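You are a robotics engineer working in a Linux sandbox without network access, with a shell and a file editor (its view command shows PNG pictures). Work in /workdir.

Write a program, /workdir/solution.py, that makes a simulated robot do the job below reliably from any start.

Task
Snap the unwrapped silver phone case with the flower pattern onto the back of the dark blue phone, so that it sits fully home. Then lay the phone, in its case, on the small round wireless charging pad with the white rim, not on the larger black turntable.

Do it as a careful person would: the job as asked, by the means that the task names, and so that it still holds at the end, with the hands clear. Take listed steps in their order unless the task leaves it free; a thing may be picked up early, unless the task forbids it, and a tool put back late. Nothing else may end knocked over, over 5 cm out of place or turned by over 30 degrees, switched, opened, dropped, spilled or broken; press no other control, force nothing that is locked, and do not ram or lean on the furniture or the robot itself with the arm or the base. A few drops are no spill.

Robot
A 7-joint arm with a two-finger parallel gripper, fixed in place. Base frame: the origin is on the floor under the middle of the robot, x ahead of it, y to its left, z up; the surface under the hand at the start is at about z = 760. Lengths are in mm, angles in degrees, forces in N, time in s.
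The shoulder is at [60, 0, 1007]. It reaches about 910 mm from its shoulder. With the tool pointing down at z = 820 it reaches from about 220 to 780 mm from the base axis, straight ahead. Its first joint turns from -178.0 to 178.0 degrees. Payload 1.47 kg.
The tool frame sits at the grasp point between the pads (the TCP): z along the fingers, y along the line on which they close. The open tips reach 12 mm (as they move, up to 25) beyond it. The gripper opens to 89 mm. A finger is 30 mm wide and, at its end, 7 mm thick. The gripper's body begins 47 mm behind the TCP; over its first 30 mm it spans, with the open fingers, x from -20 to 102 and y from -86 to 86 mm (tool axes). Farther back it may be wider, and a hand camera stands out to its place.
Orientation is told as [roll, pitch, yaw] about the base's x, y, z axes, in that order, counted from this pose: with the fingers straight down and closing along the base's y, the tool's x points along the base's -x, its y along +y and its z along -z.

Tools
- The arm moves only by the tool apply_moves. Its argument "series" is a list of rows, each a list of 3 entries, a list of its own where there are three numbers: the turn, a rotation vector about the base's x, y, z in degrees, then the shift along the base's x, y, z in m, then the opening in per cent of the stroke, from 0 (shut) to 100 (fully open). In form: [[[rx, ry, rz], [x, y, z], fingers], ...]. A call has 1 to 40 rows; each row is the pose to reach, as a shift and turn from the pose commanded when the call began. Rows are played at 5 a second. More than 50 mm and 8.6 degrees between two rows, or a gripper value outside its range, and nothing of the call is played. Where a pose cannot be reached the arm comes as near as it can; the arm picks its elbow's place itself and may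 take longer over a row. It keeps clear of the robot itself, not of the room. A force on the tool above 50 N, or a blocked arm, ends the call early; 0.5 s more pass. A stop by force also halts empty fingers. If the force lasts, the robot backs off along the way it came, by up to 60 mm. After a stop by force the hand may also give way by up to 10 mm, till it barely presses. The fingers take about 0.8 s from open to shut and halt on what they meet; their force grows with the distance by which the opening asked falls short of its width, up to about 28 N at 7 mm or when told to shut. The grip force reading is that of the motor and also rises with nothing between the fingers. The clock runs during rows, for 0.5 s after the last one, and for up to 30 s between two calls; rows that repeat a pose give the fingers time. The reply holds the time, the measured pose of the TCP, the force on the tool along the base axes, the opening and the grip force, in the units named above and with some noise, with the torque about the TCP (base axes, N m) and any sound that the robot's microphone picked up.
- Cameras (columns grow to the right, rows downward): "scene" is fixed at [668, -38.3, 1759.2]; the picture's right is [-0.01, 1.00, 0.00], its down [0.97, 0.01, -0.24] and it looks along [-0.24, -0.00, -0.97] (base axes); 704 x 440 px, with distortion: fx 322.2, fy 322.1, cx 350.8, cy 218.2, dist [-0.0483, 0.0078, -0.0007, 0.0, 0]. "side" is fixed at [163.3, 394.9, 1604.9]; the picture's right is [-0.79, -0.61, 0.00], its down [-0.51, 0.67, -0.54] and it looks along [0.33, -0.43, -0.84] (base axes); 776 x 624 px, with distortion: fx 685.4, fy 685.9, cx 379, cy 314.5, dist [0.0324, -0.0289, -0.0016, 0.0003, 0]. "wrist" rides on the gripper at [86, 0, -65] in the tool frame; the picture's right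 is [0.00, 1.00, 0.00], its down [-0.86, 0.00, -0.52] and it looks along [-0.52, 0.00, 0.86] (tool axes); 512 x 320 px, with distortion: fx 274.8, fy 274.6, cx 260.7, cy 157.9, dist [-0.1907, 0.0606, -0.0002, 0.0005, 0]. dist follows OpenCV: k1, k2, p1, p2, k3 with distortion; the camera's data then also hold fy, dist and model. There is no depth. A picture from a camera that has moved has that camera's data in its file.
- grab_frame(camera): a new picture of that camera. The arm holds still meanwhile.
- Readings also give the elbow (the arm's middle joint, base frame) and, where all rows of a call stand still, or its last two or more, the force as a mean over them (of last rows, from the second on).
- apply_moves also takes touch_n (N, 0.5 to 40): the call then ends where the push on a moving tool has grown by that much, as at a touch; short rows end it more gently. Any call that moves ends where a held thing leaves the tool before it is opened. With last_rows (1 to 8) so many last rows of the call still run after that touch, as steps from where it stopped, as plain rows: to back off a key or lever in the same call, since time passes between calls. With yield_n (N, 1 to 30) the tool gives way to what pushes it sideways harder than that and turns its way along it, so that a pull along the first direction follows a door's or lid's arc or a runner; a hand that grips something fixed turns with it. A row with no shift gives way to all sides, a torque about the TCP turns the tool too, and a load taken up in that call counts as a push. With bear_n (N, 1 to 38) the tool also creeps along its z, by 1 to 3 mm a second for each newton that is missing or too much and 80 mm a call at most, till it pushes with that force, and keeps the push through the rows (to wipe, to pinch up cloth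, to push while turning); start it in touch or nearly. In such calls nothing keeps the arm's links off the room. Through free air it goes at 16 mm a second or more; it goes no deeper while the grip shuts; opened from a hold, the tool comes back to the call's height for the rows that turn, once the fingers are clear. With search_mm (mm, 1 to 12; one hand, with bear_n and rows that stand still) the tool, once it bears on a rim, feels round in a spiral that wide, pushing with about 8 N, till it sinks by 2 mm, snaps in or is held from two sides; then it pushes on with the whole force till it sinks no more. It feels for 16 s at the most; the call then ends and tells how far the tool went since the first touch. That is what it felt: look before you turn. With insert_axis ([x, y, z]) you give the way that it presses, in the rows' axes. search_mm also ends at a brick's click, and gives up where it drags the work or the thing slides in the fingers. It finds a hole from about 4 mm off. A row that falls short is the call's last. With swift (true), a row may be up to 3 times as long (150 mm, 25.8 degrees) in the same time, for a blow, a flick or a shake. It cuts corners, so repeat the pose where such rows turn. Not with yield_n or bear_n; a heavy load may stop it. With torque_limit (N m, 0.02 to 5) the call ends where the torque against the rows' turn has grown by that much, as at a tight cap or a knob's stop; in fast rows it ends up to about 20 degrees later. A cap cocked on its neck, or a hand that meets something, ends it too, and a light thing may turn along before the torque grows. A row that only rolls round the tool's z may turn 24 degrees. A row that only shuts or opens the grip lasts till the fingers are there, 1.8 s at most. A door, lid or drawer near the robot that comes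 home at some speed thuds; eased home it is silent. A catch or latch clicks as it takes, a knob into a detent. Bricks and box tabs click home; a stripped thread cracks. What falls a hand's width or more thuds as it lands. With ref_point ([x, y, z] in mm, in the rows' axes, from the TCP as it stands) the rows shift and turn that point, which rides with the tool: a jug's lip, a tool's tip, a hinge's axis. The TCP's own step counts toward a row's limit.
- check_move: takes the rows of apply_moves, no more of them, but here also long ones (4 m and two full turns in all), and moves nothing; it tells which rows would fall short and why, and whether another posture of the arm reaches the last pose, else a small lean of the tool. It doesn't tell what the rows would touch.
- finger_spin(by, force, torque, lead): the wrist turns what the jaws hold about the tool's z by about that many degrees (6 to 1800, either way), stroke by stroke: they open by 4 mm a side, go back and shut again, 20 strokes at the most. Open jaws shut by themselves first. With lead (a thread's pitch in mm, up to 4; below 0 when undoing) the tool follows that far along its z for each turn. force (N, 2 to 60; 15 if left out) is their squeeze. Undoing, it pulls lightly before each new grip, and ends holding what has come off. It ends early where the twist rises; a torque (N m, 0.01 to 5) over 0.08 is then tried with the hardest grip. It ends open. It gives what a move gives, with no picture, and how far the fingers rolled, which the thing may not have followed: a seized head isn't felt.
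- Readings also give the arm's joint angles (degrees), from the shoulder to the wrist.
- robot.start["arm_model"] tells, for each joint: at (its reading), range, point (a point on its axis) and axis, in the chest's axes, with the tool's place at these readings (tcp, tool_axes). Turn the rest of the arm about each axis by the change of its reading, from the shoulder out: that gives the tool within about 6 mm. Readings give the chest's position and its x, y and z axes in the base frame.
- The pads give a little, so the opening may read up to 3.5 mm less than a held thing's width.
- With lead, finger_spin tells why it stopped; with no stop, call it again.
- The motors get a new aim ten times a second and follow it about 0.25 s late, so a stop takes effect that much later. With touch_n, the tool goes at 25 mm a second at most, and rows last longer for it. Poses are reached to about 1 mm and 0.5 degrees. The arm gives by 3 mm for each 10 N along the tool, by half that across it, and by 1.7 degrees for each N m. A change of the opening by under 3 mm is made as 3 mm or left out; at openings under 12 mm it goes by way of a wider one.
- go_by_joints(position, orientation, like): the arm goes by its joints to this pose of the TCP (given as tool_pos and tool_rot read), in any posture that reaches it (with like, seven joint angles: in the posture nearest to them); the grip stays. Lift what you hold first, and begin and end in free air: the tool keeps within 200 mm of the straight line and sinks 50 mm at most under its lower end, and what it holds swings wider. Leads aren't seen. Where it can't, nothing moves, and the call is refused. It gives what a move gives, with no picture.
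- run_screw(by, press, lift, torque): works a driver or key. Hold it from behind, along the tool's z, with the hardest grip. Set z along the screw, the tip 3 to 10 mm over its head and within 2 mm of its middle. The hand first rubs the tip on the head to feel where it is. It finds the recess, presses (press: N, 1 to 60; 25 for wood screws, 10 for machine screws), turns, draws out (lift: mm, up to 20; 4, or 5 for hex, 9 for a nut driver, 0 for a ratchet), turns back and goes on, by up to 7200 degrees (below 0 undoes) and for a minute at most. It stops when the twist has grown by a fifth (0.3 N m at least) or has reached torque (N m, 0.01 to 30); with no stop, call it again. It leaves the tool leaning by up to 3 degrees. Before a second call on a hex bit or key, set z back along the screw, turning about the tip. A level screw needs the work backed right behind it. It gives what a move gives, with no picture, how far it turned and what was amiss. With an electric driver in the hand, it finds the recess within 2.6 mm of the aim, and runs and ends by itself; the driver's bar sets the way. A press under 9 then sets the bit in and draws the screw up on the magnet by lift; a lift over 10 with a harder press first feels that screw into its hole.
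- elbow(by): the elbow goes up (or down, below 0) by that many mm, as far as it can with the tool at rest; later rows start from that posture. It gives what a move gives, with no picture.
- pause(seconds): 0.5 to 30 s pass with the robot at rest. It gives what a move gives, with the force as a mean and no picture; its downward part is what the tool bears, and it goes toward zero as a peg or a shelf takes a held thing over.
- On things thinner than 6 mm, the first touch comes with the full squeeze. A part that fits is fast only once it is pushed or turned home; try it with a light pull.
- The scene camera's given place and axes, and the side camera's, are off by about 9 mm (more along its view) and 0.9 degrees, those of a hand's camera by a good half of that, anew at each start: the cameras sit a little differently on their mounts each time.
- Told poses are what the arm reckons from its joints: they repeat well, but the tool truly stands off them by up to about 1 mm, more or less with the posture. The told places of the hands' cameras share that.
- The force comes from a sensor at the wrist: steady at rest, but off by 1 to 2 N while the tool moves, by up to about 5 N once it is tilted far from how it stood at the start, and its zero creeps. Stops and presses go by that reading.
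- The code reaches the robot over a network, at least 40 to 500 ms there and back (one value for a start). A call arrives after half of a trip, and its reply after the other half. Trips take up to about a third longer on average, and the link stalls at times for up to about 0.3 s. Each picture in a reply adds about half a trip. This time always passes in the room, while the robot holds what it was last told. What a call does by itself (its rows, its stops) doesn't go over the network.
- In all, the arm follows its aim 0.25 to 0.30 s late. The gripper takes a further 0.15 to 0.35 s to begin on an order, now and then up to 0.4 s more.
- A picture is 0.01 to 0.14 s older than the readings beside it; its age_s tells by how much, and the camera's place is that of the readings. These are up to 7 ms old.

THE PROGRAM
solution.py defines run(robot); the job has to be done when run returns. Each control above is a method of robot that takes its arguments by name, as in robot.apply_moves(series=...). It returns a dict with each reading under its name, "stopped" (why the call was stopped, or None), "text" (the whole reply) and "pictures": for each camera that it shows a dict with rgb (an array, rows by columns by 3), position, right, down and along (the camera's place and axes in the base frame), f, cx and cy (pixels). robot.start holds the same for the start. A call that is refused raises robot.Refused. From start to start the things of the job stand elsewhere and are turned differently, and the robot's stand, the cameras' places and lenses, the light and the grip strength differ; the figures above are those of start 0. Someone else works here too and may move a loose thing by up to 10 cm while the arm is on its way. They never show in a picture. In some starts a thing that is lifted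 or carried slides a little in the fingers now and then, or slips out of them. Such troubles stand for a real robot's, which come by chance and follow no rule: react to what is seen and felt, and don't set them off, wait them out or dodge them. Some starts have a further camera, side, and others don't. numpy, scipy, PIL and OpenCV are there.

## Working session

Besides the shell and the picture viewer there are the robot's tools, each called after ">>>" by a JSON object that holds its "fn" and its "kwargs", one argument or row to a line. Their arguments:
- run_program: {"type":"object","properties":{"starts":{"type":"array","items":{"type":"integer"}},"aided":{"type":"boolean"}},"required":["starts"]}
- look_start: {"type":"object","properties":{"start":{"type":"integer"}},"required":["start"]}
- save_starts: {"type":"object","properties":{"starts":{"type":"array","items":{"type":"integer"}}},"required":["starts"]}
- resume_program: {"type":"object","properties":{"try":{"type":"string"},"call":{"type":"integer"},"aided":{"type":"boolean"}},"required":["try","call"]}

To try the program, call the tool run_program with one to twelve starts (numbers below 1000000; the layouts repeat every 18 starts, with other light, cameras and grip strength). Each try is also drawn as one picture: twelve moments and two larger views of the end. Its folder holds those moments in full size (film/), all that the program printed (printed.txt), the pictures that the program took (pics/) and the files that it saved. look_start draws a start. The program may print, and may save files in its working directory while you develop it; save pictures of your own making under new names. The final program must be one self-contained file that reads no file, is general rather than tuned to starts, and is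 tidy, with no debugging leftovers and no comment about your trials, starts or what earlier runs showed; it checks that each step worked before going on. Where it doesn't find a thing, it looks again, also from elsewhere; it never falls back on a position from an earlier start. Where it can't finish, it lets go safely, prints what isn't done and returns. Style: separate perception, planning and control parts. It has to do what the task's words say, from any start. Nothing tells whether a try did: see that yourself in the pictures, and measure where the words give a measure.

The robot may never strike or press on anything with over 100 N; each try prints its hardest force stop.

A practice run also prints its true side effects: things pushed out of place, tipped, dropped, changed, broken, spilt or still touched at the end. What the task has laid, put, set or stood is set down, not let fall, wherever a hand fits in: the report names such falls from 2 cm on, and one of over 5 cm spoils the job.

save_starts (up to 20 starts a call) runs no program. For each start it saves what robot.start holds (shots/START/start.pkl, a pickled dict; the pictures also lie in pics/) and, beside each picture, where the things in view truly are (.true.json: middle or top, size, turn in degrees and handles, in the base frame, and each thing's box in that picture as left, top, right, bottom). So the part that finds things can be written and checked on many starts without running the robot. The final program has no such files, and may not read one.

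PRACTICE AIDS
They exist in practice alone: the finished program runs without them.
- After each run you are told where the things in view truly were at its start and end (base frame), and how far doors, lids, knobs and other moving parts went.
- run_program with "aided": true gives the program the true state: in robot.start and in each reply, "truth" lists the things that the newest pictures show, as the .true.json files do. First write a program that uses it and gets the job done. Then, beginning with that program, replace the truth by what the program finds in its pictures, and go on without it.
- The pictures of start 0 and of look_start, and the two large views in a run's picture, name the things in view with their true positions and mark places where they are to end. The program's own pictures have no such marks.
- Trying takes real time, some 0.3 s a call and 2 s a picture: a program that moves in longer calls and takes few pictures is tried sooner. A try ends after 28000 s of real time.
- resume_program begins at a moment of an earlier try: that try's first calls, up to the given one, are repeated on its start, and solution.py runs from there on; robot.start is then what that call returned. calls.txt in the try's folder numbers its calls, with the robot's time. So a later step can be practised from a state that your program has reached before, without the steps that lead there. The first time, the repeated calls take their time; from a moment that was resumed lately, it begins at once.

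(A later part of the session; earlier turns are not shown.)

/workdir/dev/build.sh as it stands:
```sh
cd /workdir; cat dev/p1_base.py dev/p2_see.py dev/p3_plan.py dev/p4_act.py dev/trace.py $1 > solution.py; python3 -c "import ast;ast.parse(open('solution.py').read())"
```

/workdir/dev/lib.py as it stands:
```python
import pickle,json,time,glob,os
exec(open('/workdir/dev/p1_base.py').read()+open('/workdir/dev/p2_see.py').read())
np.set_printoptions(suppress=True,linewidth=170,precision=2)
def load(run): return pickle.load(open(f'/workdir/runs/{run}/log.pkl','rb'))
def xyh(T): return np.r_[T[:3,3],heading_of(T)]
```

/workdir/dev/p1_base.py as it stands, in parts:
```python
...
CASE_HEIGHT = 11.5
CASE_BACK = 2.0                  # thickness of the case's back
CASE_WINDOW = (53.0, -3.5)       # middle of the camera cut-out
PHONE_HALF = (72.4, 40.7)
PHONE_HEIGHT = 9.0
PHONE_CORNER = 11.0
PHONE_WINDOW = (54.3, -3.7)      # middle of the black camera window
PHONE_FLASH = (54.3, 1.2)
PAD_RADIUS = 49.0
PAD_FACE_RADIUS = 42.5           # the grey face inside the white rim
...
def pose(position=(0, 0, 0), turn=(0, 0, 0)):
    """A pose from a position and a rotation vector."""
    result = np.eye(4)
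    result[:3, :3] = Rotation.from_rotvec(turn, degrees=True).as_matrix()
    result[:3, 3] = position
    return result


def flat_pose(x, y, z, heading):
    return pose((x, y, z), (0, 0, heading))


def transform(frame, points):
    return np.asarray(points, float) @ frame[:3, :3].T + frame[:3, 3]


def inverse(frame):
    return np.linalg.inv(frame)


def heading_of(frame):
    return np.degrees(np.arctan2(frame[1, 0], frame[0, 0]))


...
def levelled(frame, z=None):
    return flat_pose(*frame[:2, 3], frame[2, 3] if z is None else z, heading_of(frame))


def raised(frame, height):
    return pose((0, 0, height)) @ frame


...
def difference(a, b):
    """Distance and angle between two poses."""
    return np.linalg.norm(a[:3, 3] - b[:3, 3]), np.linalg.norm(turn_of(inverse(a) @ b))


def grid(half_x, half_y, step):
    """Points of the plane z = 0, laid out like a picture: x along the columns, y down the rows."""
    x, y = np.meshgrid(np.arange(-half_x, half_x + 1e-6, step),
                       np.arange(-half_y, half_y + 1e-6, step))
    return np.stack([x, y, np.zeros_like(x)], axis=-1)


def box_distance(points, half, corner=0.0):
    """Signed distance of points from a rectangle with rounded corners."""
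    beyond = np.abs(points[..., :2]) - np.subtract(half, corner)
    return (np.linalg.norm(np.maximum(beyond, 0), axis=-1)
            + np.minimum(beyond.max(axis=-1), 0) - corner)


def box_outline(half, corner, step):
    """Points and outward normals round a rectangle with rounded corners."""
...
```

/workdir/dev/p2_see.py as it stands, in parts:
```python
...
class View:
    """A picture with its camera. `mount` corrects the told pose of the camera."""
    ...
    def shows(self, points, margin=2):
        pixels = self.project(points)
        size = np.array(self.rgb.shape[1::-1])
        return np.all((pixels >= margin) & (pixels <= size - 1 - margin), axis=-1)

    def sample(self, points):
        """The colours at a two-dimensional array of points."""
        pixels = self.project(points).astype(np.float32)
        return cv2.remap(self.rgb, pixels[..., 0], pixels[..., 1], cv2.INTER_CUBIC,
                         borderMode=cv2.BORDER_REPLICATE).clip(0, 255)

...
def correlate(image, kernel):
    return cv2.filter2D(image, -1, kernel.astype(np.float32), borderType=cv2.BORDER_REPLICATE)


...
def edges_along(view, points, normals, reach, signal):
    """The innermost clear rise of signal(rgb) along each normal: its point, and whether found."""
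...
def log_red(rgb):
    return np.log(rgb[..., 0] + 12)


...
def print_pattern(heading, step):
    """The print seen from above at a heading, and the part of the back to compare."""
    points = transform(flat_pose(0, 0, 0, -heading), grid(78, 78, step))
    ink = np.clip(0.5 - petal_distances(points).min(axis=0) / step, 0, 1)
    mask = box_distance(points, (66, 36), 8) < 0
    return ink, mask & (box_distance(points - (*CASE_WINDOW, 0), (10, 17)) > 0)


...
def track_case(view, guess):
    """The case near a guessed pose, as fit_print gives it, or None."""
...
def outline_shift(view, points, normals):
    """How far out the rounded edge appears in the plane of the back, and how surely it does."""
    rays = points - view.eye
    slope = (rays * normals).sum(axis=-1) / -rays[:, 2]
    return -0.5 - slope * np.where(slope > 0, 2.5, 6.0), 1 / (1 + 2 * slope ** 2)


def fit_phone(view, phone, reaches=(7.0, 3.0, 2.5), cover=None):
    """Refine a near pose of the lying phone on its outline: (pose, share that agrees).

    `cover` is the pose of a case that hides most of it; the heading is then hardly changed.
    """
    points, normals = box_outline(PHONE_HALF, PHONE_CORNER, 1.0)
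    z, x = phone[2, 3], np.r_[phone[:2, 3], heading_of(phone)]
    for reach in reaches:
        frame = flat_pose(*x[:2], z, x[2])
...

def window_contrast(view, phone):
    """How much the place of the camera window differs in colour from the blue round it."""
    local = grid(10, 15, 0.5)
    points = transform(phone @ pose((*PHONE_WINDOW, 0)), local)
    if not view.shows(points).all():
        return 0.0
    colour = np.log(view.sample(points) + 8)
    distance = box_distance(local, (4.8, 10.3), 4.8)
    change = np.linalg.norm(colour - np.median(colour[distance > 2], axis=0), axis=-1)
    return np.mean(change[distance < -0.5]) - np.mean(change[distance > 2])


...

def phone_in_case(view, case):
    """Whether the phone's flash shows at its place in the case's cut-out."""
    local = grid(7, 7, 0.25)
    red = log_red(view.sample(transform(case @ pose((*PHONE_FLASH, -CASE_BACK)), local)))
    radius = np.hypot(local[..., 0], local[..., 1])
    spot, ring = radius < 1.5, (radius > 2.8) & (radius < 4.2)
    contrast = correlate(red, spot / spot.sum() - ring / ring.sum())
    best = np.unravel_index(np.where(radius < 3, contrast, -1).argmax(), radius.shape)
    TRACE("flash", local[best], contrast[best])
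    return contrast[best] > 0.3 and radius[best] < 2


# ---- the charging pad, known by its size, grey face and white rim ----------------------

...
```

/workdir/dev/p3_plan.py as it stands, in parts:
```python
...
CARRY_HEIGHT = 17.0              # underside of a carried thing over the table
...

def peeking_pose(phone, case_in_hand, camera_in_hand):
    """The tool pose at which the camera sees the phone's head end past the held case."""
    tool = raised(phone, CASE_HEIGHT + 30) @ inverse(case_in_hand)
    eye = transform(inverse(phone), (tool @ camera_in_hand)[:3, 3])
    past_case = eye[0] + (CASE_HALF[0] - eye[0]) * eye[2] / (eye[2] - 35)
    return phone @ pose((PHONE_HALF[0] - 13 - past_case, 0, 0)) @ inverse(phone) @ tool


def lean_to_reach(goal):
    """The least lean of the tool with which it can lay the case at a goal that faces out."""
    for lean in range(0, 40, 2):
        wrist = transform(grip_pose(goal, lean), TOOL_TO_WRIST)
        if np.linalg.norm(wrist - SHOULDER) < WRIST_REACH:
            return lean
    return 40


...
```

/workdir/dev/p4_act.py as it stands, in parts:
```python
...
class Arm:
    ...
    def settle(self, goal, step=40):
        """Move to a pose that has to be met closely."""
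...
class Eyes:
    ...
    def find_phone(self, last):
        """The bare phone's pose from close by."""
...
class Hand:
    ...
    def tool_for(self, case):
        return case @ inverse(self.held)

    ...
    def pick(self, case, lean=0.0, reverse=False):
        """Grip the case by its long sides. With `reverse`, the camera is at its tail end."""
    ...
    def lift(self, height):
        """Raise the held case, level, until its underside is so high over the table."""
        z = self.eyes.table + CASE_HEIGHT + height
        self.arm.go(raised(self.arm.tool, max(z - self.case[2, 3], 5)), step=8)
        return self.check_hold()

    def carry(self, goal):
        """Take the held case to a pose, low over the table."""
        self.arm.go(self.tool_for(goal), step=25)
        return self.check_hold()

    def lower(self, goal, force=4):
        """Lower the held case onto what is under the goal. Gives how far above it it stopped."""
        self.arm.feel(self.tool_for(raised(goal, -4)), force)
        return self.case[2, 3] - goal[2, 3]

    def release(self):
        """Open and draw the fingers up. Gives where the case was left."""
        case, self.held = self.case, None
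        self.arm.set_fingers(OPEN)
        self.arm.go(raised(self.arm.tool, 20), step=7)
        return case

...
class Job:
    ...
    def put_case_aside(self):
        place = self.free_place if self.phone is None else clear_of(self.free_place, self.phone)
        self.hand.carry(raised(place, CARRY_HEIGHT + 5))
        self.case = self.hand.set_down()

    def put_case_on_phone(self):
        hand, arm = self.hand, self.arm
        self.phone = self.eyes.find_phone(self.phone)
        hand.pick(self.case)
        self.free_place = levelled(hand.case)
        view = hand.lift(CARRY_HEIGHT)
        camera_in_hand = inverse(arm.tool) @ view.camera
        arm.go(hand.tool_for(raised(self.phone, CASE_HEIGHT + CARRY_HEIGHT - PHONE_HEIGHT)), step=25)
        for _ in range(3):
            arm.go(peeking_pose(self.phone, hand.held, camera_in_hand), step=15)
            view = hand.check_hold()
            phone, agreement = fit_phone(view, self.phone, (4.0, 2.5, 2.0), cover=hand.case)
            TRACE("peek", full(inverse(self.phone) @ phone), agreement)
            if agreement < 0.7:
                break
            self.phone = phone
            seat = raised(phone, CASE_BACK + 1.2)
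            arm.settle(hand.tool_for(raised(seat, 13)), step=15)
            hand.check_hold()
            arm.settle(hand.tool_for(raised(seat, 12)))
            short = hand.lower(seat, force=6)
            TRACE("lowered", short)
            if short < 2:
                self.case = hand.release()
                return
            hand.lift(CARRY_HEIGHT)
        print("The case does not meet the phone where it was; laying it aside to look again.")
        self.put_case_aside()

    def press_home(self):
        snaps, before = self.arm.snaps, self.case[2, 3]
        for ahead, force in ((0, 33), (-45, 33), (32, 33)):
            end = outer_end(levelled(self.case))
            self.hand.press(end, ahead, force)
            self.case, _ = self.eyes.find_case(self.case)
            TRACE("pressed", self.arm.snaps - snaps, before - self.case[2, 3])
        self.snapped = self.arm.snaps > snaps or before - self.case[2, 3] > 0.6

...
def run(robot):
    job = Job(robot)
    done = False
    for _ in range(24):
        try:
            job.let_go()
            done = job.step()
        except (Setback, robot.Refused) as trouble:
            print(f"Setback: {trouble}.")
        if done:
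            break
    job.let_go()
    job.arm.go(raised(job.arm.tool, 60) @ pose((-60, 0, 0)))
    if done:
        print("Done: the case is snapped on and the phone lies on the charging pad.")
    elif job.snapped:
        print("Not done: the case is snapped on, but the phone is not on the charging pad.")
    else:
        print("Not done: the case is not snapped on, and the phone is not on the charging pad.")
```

View /tmp/a.png

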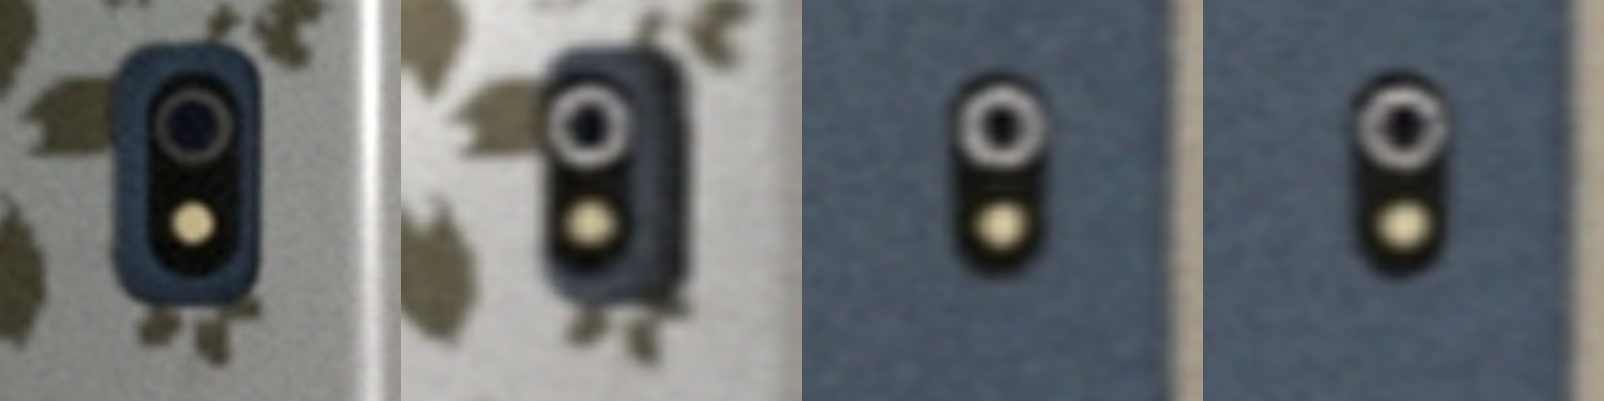

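```bash
cd /workdir; cat > /tmp/t.py <<'E'
exec(open('/workdir/dev/lib.py').read())
def TRACE(*a): pass
L=load('008_start0')
ims=[]
local=grid(20,20,0.1);m=np.hypot(local[...,0],local[...,1])<9
for i,ph in ((10,flat_pose(374.37,201.91,769.27,168.53)),(16,flat_pose(374.59,202.03,769.27,168.58)),(8,flat_pose(420.7,-0.1,771.77-2,0.23))):
    e=L[i]; v=View(e['picture'],e['mount'])
    im=v.sample(transform(ph@pose((53,-3,0)),local)); ims.append(im)
    red=log_red(im); r=cv2.GaussianBlur(red,(0,0),10)-cv2.GaussianBlur(red,(0,0),30)
    b=np.unravel_index(np.where(m,r,-9).argmax(),r.shape); print(i,local[b]+(53,-3,0))
cv2.imwrite('/tmp/a.png',np.hstack(ims)[...,::-1].astype(np.uint8))
E
python3 /tmp/t.py
```

```text
10 [53.2 -0.7  0. ]
16 [53.3 -0.6  0. ]
8 [60.6  1.8  0. ]
```

View /tmp/a.png

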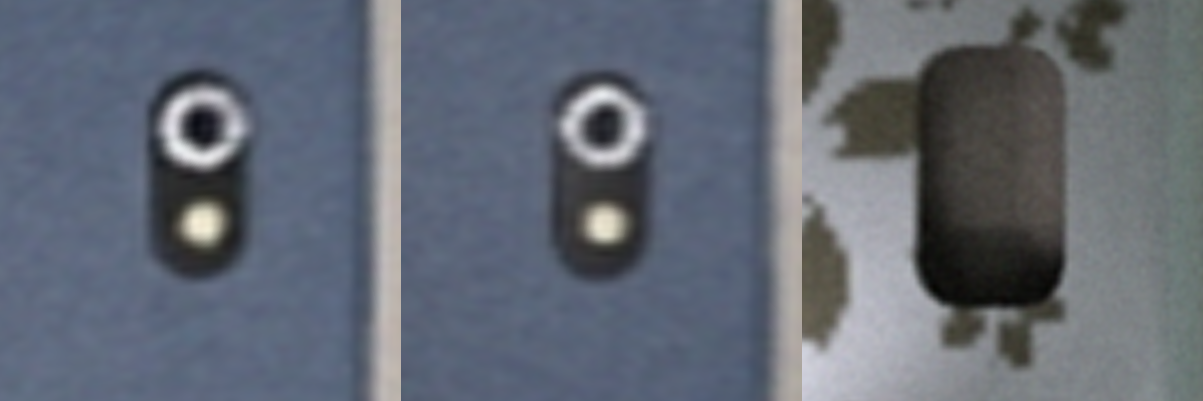

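```bash
cd /workdir; python3 - <<'E'
import re
def sub(path,old,new,cnt=1):
    s=open(path).read(); assert old in s,(path,old); open(path,'w').write(s.replace(old,new,cnt))
sub('dev/p1_base.py','CASE_WINDOW = (53.0, -3.5)       # middle of the camera cut-out','WINDOW = (52.3, -5.6)            # middle of the phone\'s camera window and of the case\'s cut-out\nFLASH = (52.3, -0.8)             # the phone\'s flash, in that window')
sub('dev/p1_base.py','PHONE_WINDOW = (54.3, -3.7)      # middle of the black camera window\nPHONE_FLASH = (54.3, 1.2)\n','')
s=open('dev/p2_see.py').read()
s=s.replace('CASE_WINDOW','WINDOW').replace('PHONE_WINDOW','WINDOW')
a=s.index('def fit_phone('); b=s.index('def window_contrast(')
s=s[:a]+'''def fit_phone(view, phone):
    """Refine a near pose of the lying phone on its outline: (pose, share that agrees)."""
    points, normals = box_outline(PHONE_HALF, PHONE_CORNER, 1.0)
    z, x = phone[2, 3], np.r_[phone[:2, 3], heading_of(phone)]
    for reach in (7.0, 3.0, 2.5):
        frame = flat_pose(*x[:2], z, x[2])
        at, out = transform(frame, points), normals @ frame[:3, :3].T
        shift, weight = outline_shift(view, at, out)
        edges, found = edges_along(view, at + shift[:, None] * out, out, reach, log_red)
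        if found.sum() < 150:
            return phone, 0.0

        def misfit(v):
            local = transform(inverse(flat_pose(*v[:2], z, v[2])), edges[found])
            return (box_distance(local, PHONE_HALF, PHONE_CORNER) - shift[found]) * weight[found]

        x = least_squares(misfit, x, loss="cauchy", f_scale=reach / 6).x
    return flat_pose(*x[:2], z, x[2]), (np.abs(misfit(x)) < 0.8).sum() / view.shows(at).sum()


'''+s[b:]
a=s.index('def phone_in_case('); b=s.index('# ---- the charging pad')
s=s[:a]+'''def align_on_flash(view, phone):
    """The phone's pose, shifted to where its flash shows, or None if it shows nowhere near."""
    local = grid(9, 9, 0.2)
    red = log_red(view.sample(transform(phone @ pose((*FLASH, 0)), local)))
    near = grid(4.4, 4.4, 0.2)
    radius, bearing = np.hypot(near[..., 0], near[..., 1]), np.arctan2(near[..., 1], near[..., 0])
    spot, contrasts = radius < 2.1, []
    for quarter in range(4):
        ring = (radius > 2.6) & (radius < 4.2) & ((bearing + np.pi) // (np.pi / 2) % 4 == quarter)
        contrasts.append(correlate(red, spot / spot.sum() - ring / ring.sum()))
    within = np.linalg.norm(local, axis=-1) < 3.5
    best = np.unravel_index((np.mean(contrasts, axis=0) * within).argmax(), red.shape)
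    TRACE("flash", local[best], np.min(contrasts, axis=0)[best])
    return phone @ pose(local[best]) if np.min(contrasts, axis=0)[best] > 0.25 else None


def phone_in_case(view, case):
    """Whether the phone's flash shows at its place in the case's cut-out."""
    expected = case @ pose((0, 0, -CASE_BACK))
    phone = align_on_flash(view, expected)
    return phone is not None and difference(phone, expected)[0] < 2


'''+s[b:]
open('dev/p2_see.py','w').write(s)
s=open('dev/p3_plan.py').read()
a=s.index('def peeking_pose('); b=s.index('def lean_to_reach(')
s=s[:a]+'''def peeking_pose(phone, eye_in_case):
    """The pose of the held case in which the camera sees the phone's flash through the cut-out."""
    height = CASE_HEIGHT + CARRY_HEIGHT - PHONE_HEIGHT
    ray = eye_in_case - (*FLASH, 0)
    return phone @ pose(ray * height / ray[2])


'''+s[b:]
open('dev/p3_plan.py','w').write(s)
s=open('dev/p4_act.py').read()
a=s.index('    def put_case_on_phone('); b=s.index('    def press_home(')
s=s[:a]+'''    def put_case_on_phone(self):
        hand, arm = self.hand, self.arm
        self.phone = self.eyes.find_phone(self.phone)
        hand.pick(self.case)
        self.free_place = levelled(hand.case)
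        view = hand.lift(CARRY_HEIGHT)
        for _ in range(3):
            view = hand.carry(peeking_pose(self.phone, transform(inverse(hand.case), view.eye)))
            phone = align_on_flash(view, self.phone)
            if phone is None:
                break
            seat = raised(phone, CASE_BACK + 1.2)
            arm.settle(hand.tool_for(raised(seat, 12)), step=15)
            short = hand.lower(seat, force=6)
            TRACE("lowered", short)
            if short < 2:
                self.case = hand.release()
                return
            view = hand.lift(CARRY_HEIGHT)
        print("The case does not meet the phone where it was; laying it aside to look again.")
        self.put_case_aside()

'''+s[b:]
s=s.replace('for _ in range(24):','for _ in range(7):')
open('dev/p4_act.py','w').write(s)
E
cat >> dev/lib.py <<'E'

def TRACE(*a): print(*a)
E
cat > /tmp/t.py <<'E'
exec(open('/workdir/dev/lib.py').read())
L=load('008_start2')
for i,c in ((24,flat_pose(619.8,64.4,772,118.6)),(25,flat_pose(619.8,64.4,772,118.6)),(8,flat_pose(420.5,50,771,0)),(11,flat_pose(420.5,50,771,0))):
    e=L[i]; v=View(e['picture'],e['mount']); print(i,phone_in_case(v,track_case(v,c)[0]))
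v=View(L[10]['picture'],L[10]['mount']); p=flat_pose(621,63,768.46,117); p,a=fit_phone(v,p); print(xyh(p),a,window_contrast(v,p),window_contrast(v,p@pose(turn=(0,0,180)))); align_on_flash(v,p)
E
python3 /tmp/t.py; sh dev/build.sh
```

```text
flash [-0. -0.  0.] 1.7159908
24 True
flash [-0.8 -0.   0. ] 1.279842
25 True
flash [-2.8 -1.   0. ] -0.106709495
8 False
flash [-2.2 -0.8  0. ] -0.11723618
11 False
[620.04  64.52 768.46 118.82] 0.9953810623556582 1.0377759 -0.113926396
flash [0.6 0.2 0. ] 1.2560996
```

>>> {"fn": "run_program", "kwargs": {
  "starts": [0]
}}

```text
start 0: the program ran to its end; ended at 368 s after 222 calls; force stops 2, the hardest at 50 N; side effects: none; picture: runs/009_start0/film.png
truly, at the start (base frame, mm): phone middle [374.0, 202.0, 765.0], turned 78.0 degrees; charging pad top [850.0, 30.0, 769.0], turned -90.0 degrees; spray pump middle [575.0, -385.0, 891.0], slid to -0.0 (shut 0.0, open 6.0); silver flower phone case middle [420.0, 0.0, 766.0], turned -90.0 degrees; screen cleaner spray middle [575.0, -385.0, 819.0], turned -90.0 degrees; microfibre cloth middle [594.0, -202.0, 761.0], its own corners [[518.0, -136.0, 761.0], [529.0, -274.0, 761.0], [666.0, -267.0, 761.0], [655.0, -130.0, 761.0]], 100% lying open; printer 7 key middle [716.0, -308.0, 813.0], slid to -0.0 (shut 0.0, open 2.0); printer 8 key middle [716.0, -336.0, 813.0], slid to -0.0 (shut 0.0, open 2.0); printer 9 key middle [716.0, -364.0, 813.0], slid to -0.0 (shut 0.0, open 2.0); printer 4 key middle [741.0, -308.0, 813.0], slid to -0.0 (shut 0.0, open 2.0); printer print key middle [716.0, -392.0, 813.0], slid to -0.0 (shut 0.0, open 2.0); printer 5 key middle [741.0, -336.0, 813.0], slid to -0.0 (shut 0.0, open 2.0); turntable power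 key middle [732.0, -145.0, 776.0], slid to -0.0 (shut 0.0, open 2.0)
truly, at the end (base frame, mm): phone middle [396.0, 215.0, 765.0], turned 79.0 degrees; charging pad top [850.0, 30.0, 769.0], turned -90.0 degrees; silver flower phone case middle [396.0, 215.0, 766.0], turned 79.0 degrees
truly, parts that move: spray pump slides from 0 (shut) to 6 (open) mm: -0 at the start, -0 to -0 on the way, -0 at the end; printer 7 key slides from 0 (shut) to 2 (open) mm: -0 at the start, -0 to -0 on the way, -0 at the end; printer 8 key slides from 0 (shut) to 2 (open) mm: -0 at the start, -0 to -0 on the way, -0 at the end; printer 9 key slides from 0 (shut) to 2 (open) mm: -0 at the start, -0 to -0 on the way, -0 at the end; printer 4 key slides from 0 (shut) to 2 (open) mm: -0 at the start, -0 to -0 on the way, -0 at the end; printer print key slides from 0 (shut) to 2 (open) mm: -0 at the start, -0 to -0 on the way, -0 at the end; printer 5 key slides from 0 (shut) to 2 (open) mm: -0 at the start, -0 to -0 on the way, -0 at the end; turntable power key slides from 0 (shut) to 2 (open) mm: -0 at the start, -0 to -0 on the way, -0 at the end
Setback: the phone does not come up with the case.
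Not done: the case is not snapped on, and the phone is not on the charging pad.
```

```bash
cd /workdir; grep -v '^  mv\|^spot\|^  pic' runs/009_start0/trace.txt | head -60 | cut -c1-160; grep -n 'bear_n\|force' runs/009_start0/trace.txt | cut -c1-330 | head -20
```

```text
mount [ 5.28 -2.73  9.52  0.37  0.52 -0.52] [420.6   -0.15 771.63   0.34] 0.17
case [420.61  -0.11 771.69   0.01  -0.04   0.39]
flash [-3.  -1.2  0. ] -0.16
phone 0.58 [374.24 202.05 769.13 168.69] 1.0 True
hover [420.51  -0.17 771.92   0.12   0.     0.36] (np.float64(0.25767553324393444), np.float64(0.049881646046504594))
down [-0.11  0.33  1.02  0.3   0.2  -0.14]
held [-0.54  0.07  3.13 -0.21 -0.27 -0.45] 85.7 [-0.3, -0.3, -0.4]
held [-0.33 -0.38  2.65 -0.49 -0.33 -0.4 ] 85.7 [0.2, -0.1, -0.2]
flash [-0.2  0.4  0. ] 1.42
lowered 0.42
case [375.19 201.64 773.23  -0.29  -0.39 168.54]
flash [-0.6 -0.   0. ] 1.28
case [376.9  202.86 772.11  -0.31  -0.3  168.62]
flash [0.4 0.2 0. ] 1.39
pressed 1 1.11
case [377.95 203.58 772.36  -0.28  -0.37 168.83]
flash [0.4 0.2 0. ] 1.43
pressed 1 0.86
case [379.86 204.3  772.3   -0.27  -0.36 168.84]
flash [0.4 0.2 0. ] 1.41
pressed 1 0.92
case [379.82 204.08 772.25  -0.36  -0.35 168.87]
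flash [0.4 0.2 0. ] 1.35
pad 0.4 [850.14  30.3  769.13   0.  ]
check every row is in reach
lean 24 False
hover [379.17 204.39 771.47  -0.27  -0.11 168.8 ] (np.float64(1.0587706452767816), np.float64(0.34686331649561064))
hover [379.1  204.42 771.55  -0.47  -0.23 168.77] (np.float64(0.10993656360945178), np.float64(0.03699808399947896))
down [-0.54  0.62 -0.27 -0.25  0.1  -0.12]
held [  -7.44   -0.05    6.21   36.67    1.68 -175.74] 85.7 [-0.2, -0.3, -1.8]
flash [-9. -9.  0.] -0.24
case [380.53 204.36 772.35  -0.34  -0.36 169.07]
flash [0.4 0.2 0. ] 1.42
case [381.38 205.02 772.3   -0.28  -0.34 169.1 ]
flash [0.4 0.2 0. ] 1.35
pressed 0 0.05
case [382.8  206.21 772.25  -0.3   -0.35 169.02]
flash [0.4 0.2 0. ] 1.35
pressed 0 0.1
case [384.17 206.89 772.27  -0.27  -0.33 169.06]
flash [0.4 0.4 0. ] 1.37
pressed 0 0.08
case [384.15 206.86 772.42  -0.34  -0.36 169.06]
flash [0.4 0.2 0. ] 1.42
case [385.05 207.44 772.37  -0.3   -0.33 169.09]
flash [0.4 0.4 0. ] 1.35
pressed 0 0.05
case [386.82 208.79 772.15  -0.3   -0.38 169.03]
flash [0.4 0.4 0. ] 1.38
pressed 0 0.27
case [388.05 209.26 772.18  -0.29  -0.35 169.04]
flash [0.4 0.2 0. ] 1.38
pressed 0 0.24
case [388.15 209.11 772.32  -0.36  -0.35 169.06]
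flash [0.4 0.4 0. ] 1.42
case [389.42 210.22 772.04  -0.27  -0.37 169.1 ]
flash [0.4 0.2 0. ] 1.43
pressed 0 0.28
case [391.7  211.57 772.05  -0.24  -0.3  169.06]
flash [0.4 0.2 0. ] 1.38
46:  mv 64.9 [374.3, 202.1, 775.4] [-0.2, 0.4, -11.8] F [-0.2, -0.4, 1.0] g 85.7 {'touch_n': 6} ['stopped in row 6: the force on the tool changed by as much as was asked; the commanded pose now lies on the ro'] J [40, 5, -7, 149, 2, 27, -137]
58:  mv 81.4 [375.2, 202.1, 797.1] [-0.3, 0.0, 168.7] F [-0.3, -0.4, 1.1] g 0.0 {'touch_n': 3} ['stopped in row 5: the force on the tool changed by as much as was asked; the commanded pose now lies on the ro'] J [28, 1, 4, 149, 0, 30, 44]
59:  mv 84.5 [377.2, 203.3, 795.5] [-0.5, 0.1, 168.7] F [-9.1, -6.4, 32.4] g 0.0 {'bear_n': 33} ['heard: snap'] J [28, 2, 4, 148, 0, 30, 44]
60:  mv 86.5 [374.9, 201.7, 796.3] [-0.3, 0.0, 168.7] F [-0.1, -0.2, 1.2] g 0.0 {'bear_n': 2}  J [28, 1, 4, 149, 0, 30, 44]
71:  mv 99.0 [333.1, 211.4, 795.8] [0.1, 0.2, 168.6] F [0.0, -0.8, 1.0] g 0.0 {'touch_n': 3} ['stopped in row 6: the force on the tool changed by as much as was asked; the commanded pose now lies on the ro'] J [30, -4, 8, 154, 1, 29, 49]
72:  mv 102.1 [335.0, 212.8, 795.5] [-0.3, 0.6, 168.6] F [-9.7, -5.9, 33.0] g 0.0 {'bear_n': 33}  J [30, -3, 8, 154, 0, 29, 49]
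73:  mv 104.0 [332.8, 211.2, 796.1] [0.0, 0.0, 168.6] F [0.0, -0.5, 0.9] g 0.0 {'bear_n': 2}  J [30, -4, 8, 154, 1, 30, 48]
84:  mv 116.3 [409.3, 197.6, 796.0] [0.0, 0.0, 169.0] F [-0.2, -0.6, 1.0] g 0.0 {'touch_n': 3} ['stopped in row 5: the force on the tool changed by as much as was asked; the commanded pose now lies on the ro'] J [26, 5, 4, 143, -1, 32, 41]
85:  mv 119.4 [411.5, 199.2, 795.6] [-0.2, 0.2, 169.0] F [-10.1, -6.3, 32.5] g 0.0 {'bear_n': 33}  J [26, 6, 4, 143, -1, 31, 41]
86:  mv 121.4 [409.8, 198.1, 796.1] [-0.1, 0.1, 169.0] F [0.3, 0.8, 2.8] g 0.0 {'bear_n': 2}  J [26, 5, 4, 143, -1, 32, 41]
122:  mv 149.8 [383.9, 203.5, 781.0] [0.8, 23.5, 169.2] F [-0.4, -0.3, -1.6] g 85.7 {'touch_n': 4} ['stopped in row 7: the force on the tool changed by as much as was asked; the commanded pose now lies on the ro'] J [11, 3, 22, 153, -68, 19, 108]
132:  mv 161.1 [380.9, 204.0, 796.2] [0.0, 0.2, 169.0] F [-0.2, -0.7, 1.3] g 0.0 {'touch_n': 3} ['stopped in row 6: the force on the tool changed by as much as was asked; the commanded pose now lies on the ro'] J [21, 2, 11, 147, -1, 30, 44]
133:  mv 164.3 [382.4, 204.9, 795.5] [-0.2, 0.1, 169.1] F [-9.1, -6.5, 32.4] g 0.0 {'bear_n': 33}  J [21, 2, 11, 147, -1, 30, 44]
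134:  mv 166.2 [380.5, 204.0, 796.2] [0.0, -0.1, 169.0] F [-0.2, -0.7, 3.2] g 0.0 {'bear_n': 2}  J [21, 2, 11, 147, -1, 31, 44]
145:  mv 178.4 [337.0, 213.3, 796.2] [0.0, 0.1, 169.3] F [-0.4, -0.4, 1.1] g 0.0 {'touch_n': 3} ['stopped in row 5: the force on the tool changed by as much as was asked; the commanded pose now lies on the ro'] J [23, -3, 14, 154, 1, 30, 47]
146:  mv 181.5 [339.2, 215.0, 795.7] [-0.1, 0.5, 169.2] F [-9.6, -7.9, 33.8] g 0.0 {'bear_n': 33}  J [23, -3, 14, 153, 1, 29, 48]
147:  mv 183.4 [337.6, 213.9, 796.1] [0.0, -0.1, 169.3] F [-0.8, -1.1, 3.2] g 0.0 {'bear_n': 2}  J [23, -3, 14, 153, 2, 30, 47]
158:  mv 196.4 [414.1, 200.1, 796.3] [0.0, 0.2, 169.2] F [-0.1, -0.5, 0.7] g 0.0 {'touch_n': 3} ['stopped in row 6: the force on the tool changed by as much as was asked; the commanded pose now lies on the ro'] J [19, 6, 10, 142, -2, 32, 42]
159:  mv 199.6 [415.7, 201.0, 795.5] [-0.1, 0.2, 169.3] F [-11.1, -6.0, 33.3] g 0.0 {'bear_n': 33}  J [19, 7, 10, 142, -2, 32, 42]
160:  mv 201.5 [414.0, 200.2, 796.3] [0.1, 0.1, 168.7] F [0.0, -1.0, 0.6] g 0.0 {'bear_n': 2}  J [19, 6, 10, 142, -2, 32, 42]
```

View /workdir/runs/009_start0/film.png

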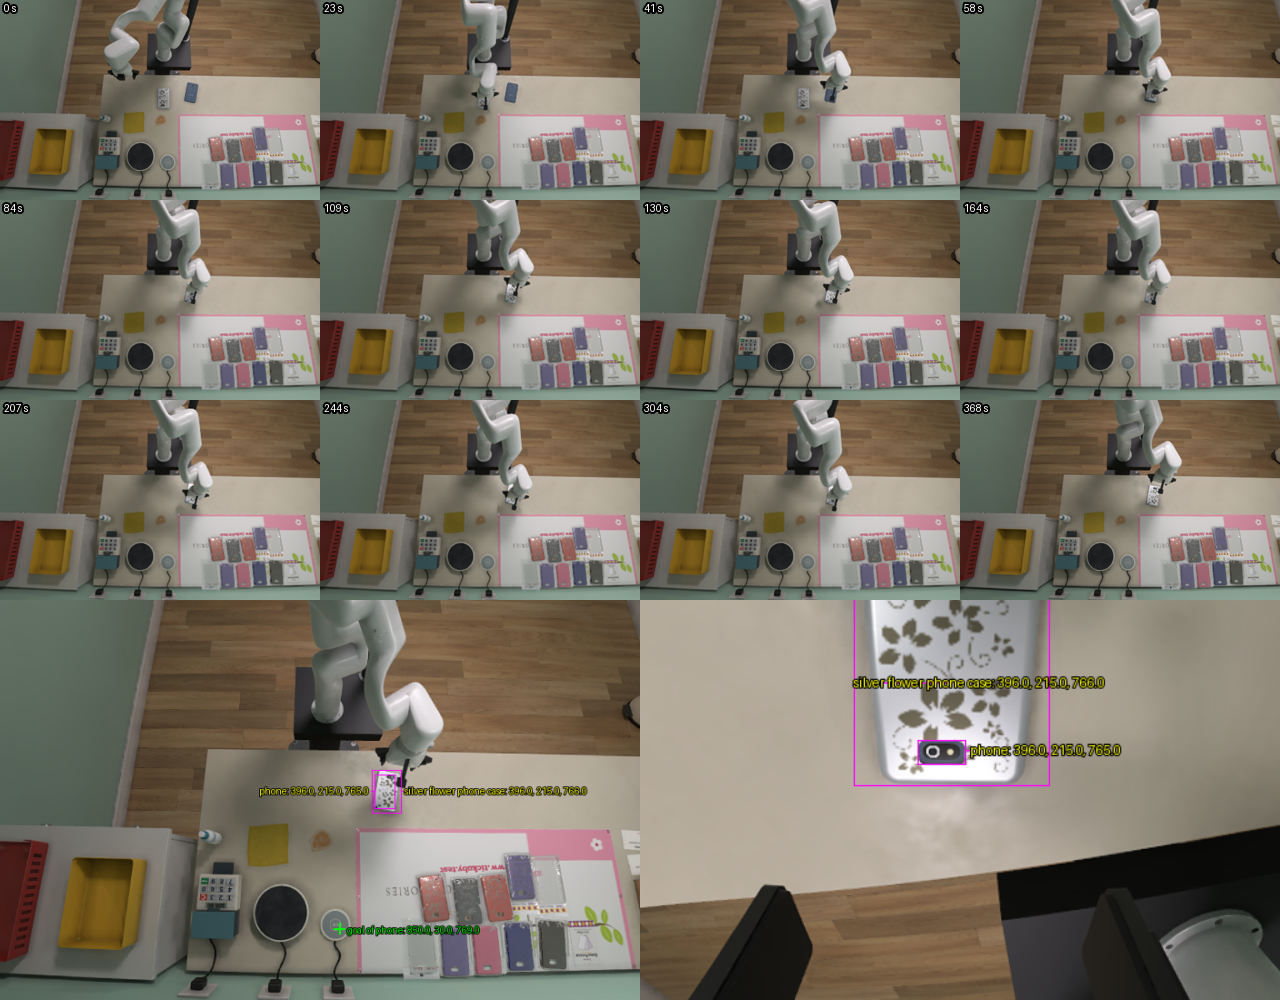

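```bash
cd /workdir; grep -n 'stopped' runs/009_start0/trace.txt | grep -v "changed by as much" | cut -c1-330 | head; sed -n '105,126p' runs/009_start0/trace.txt | cut -c1-200; grep -n -i 'stop\|force' runs/009_start0/calls.txt | head; tail -3 runs/009_start0/calls.txt | cut -c1-200
```

```text
189:  mv 234.2 [342.6, 217.5, 796.3] [-0.1, 0.5, 169.2] F [-0.9, -1.2, 1.4] g 0.0 {'bear_n': 33} ['stops so far: 1, the hardest at 50 N', 'stopped in row 3: the force on the tool passed its limit at 50 N (the readings are from after the stop); the c'] J [23, -2, 15, 152, 0, 29, 48]
245:  mv 304.2 [424.3, 207.0, 796.0] [-0.1, 0.3, 169.1] F [-1.1, -0.7, 1.1] g 0.0 {'bear_n': 33} ['stops so far: 2, the hardest at 50 N', 'stopped in row 3: the force on the tool passed its limit at 50 N (the readings are from after the stop); the c'] J [18, 8, 11, 140, -3, 32, 43]
check every row is in reach
lean 24 False
  mv 137.8 [384.5, 202.7, 834.7] [-0.3, 23.9, 168.7] F [-0.3, -0.3, 0.3] g 88.7   J [16, -10, 20, 157, -42, 21, 85]
  mv 138.9 [384.5, 203.5, 800.6] [-0.3, 24.0, 168.7] F [-0.2, -0.2, 0.2] g 88.7   J [11, -2, 22, 155, -60, 18, 101]
  pic 21 wrist
hover [379.17 204.39 771.47  -0.27  -0.11 168.8 ] (np.float64(1.0587706452767816), np.float64(0.34686331649561064))
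  mv 140.3 [384.0, 203.3, 799.6] [0.2, 24.6, 168.9] F [-0.6, -0.4, 0.1] g 88.7   J [11, -2, 23, 155, -62, 19, 103]
  mv 141.2 [384.1, 203.8, 799.8] [-0.3, 24.0, 168.7] F [-0.6, -0.1, 0.3] g 88.7   J [11, -2, 22, 155, -60, 18, 101]
  pic 22 wrist
hover [379.1  204.42 771.55  -0.47  -0.23 168.77] (np.float64(0.10993656360945178), np.float64(0.03699808399947896))
  mv 143.8 [383.1, 203.0, 779.6] [0.3, 24.1, 168.9] F [-0.3, -0.5, 0.2] g 88.7 {'touch_n': 5}  J [11, 3, 22, 153, -71, 19, 111]
down [-0.54  0.62 -0.27 -0.25  0.1  -0.12]
  mv 145.8 [383.2, 203.3, 780.1] [0.2, 24.1, 168.9] F [-0.9, 0.1, 5.4] g 85.7   J [11, 3, 22, 153, -71, 19, 110]
  mv 147.1 [383.4, 203.5, 795.9] [0.2, 24.1, 168.9] F [-0.2, -0.3, -1.8] g 85.7   J [11, -1, 22, 154, -62, 19, 103]
  pic 23 wrist
held [  -7.44   -0.05    6.21   36.67    1.68 -175.74] 85.7 [-0.2, -0.3, -1.8]
flash [-9. -9.  0.] -0.24
  mv 149.8 [383.9, 203.5, 781.0] [0.8, 23.5, 169.2] F [-0.4, -0.3, -1.6] g 85.7 {'touch_n': 4} ['stopped in row 7: the force on the tool changed by as much as was asked; the commanded pose now lies on
  mv 151.3 [383.1, 203.7, 780.5] [1.3, 23.6, 169.4] F [-0.4, -0.3, 0.2] g 88.7   J [11, 3, 22, 153, -68, 20, 108]
  mv 152.7 [383.4, 203.6, 799.8] [1.3, 23.6, 169.5] F [0.0, -0.2, -0.1] g 88.7   J [11, -2, 23, 154, -58, 20, 99]
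  mv 153.8 [383.4, 203.1, 825.4] [1.3, 23.6, 169.4] F [-0.4, -0.3, 0.2] g 88.7   J [14, -8, 22, 156, -45, 21, 87]
  mv 155.5 [379.8, 204.7, 832.7] [0.0, -0.3, 168.6] F [0.3, -0.3, 0.4] g 88.7   J [22, -4, 11, 146, 2, 38, 43]
220 365.6 s apply_moves
221 365.8 s grab_frame
222 367.6 s apply_moves
```

```bash
cd /workdir; grep -n 'g 85\.' runs/009_start0/trace.txt | head -2 | cut -c1-150; python3 - <<'E'
import pickle
s=pickle.load(open('shots/0/start.pkl','rb'))
print([k for k in s]); print([(j['range']) for j in s['arm_model']['joints']] if 'joints' in s['arm_model'] else s['arm_model'])
E
python3 - <<'E'
import json,glob,numpy as np
for i in range(18):
    t=json.load(open(f'/workdir/shots/{i}/pics/000_scene.true.json'))
    t=t if isinstance(t,list) else t.get('things',t)
    d={x['name']:x for x in t} if isinstance(t,list) else t
    p=d['phone'];c=d['silver flower phone case']
    if i==0: print(p)
    m=p['middle'];yaw=[v for k,v in p.items() if 'turn' in k or 'yaw' in k][0]
    tw=(yaw+90-np.degrees(np.arctan2(m[1],m[0]-60))+180)%360-180
    print(i,m[:2],round(tw),c['middle'][:2])
E
```

```text
34:  mv 51.9 [420.6, -0.7, 774.7] [-0.2, 0.2, -179.7] F [-0.1, -0.1, 0.2] g 85.7   J [24, 3, -24, 152, 3, 25, -3]
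35:  mv 53.0 [420.9, -1.0, 790.9] [-0.2, 0.3, -179.7] F [-0.3, -0.3, -0.4] g 85.7   J [24, 0, -24, 152, 0, 28, -1]
['stopped', 'text', 'clock', 'tool_pos', 'tool_rot', 'ft_force', 'ft_torque', 'grip_width', 'grip_force', 'joint angles', 'elbow', 'chest position', 'chest axes', 'pictures', 'arm_model']
{'at': [-44.42, -20.88, 4.69, 137.41, 1.87, 63.39, 139.16], 'range': [[-175.0, 175.0], [-116.0, 118.0], [-175.0, 175.0], [-3.0, 181.0], [-175.0, 175.0], [-95.0, 178.0], [-175.0, 175.0]], 'point': [[60.0, 0.0, 0.0], [60.0, 0.0, 0.0], [-14.6, 73.1, 273.8], [23.3, 41.9, 292.4], [282.8, -179.3, 208.4], [282.8, -179.3, 208.4], [340.3, -229.0, 111.5]], 'axis': [[0.0, 0.0, 1.0], [0.6999, 0.7143, 0.0], [-0.2546, 0.2495, 0.9343], [0.643, 0.7653, -0.0291], [0.6763, -0.5852, -0.4474], [0.6544, 0.7562, 0.0001], [0.0004, -0.0003, -1.0]], 'slides': [False, False, False, False, False, False, False], 'tcp': [340.4, -229.0, -38.3], 'tool_axes': [[-1.0, 0.0005, -0.0004], [0.0005, 1.0, -0.0003], [0.0004, -0.0003, -1.0]]}
{'name': 'phone', 'centre': [374.0, 202.0, 765.0], 'size': [82.0, 145.0, 9.0], 'yaw': 78.0, 'tilt': 0, 'foot_top_z': [760.0, 769.0], 'box': [405, 181, 436, 227]}Traceback (most recent call last):
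  File "<stdin>", line 8, in <module>
KeyError: 'middle'
```

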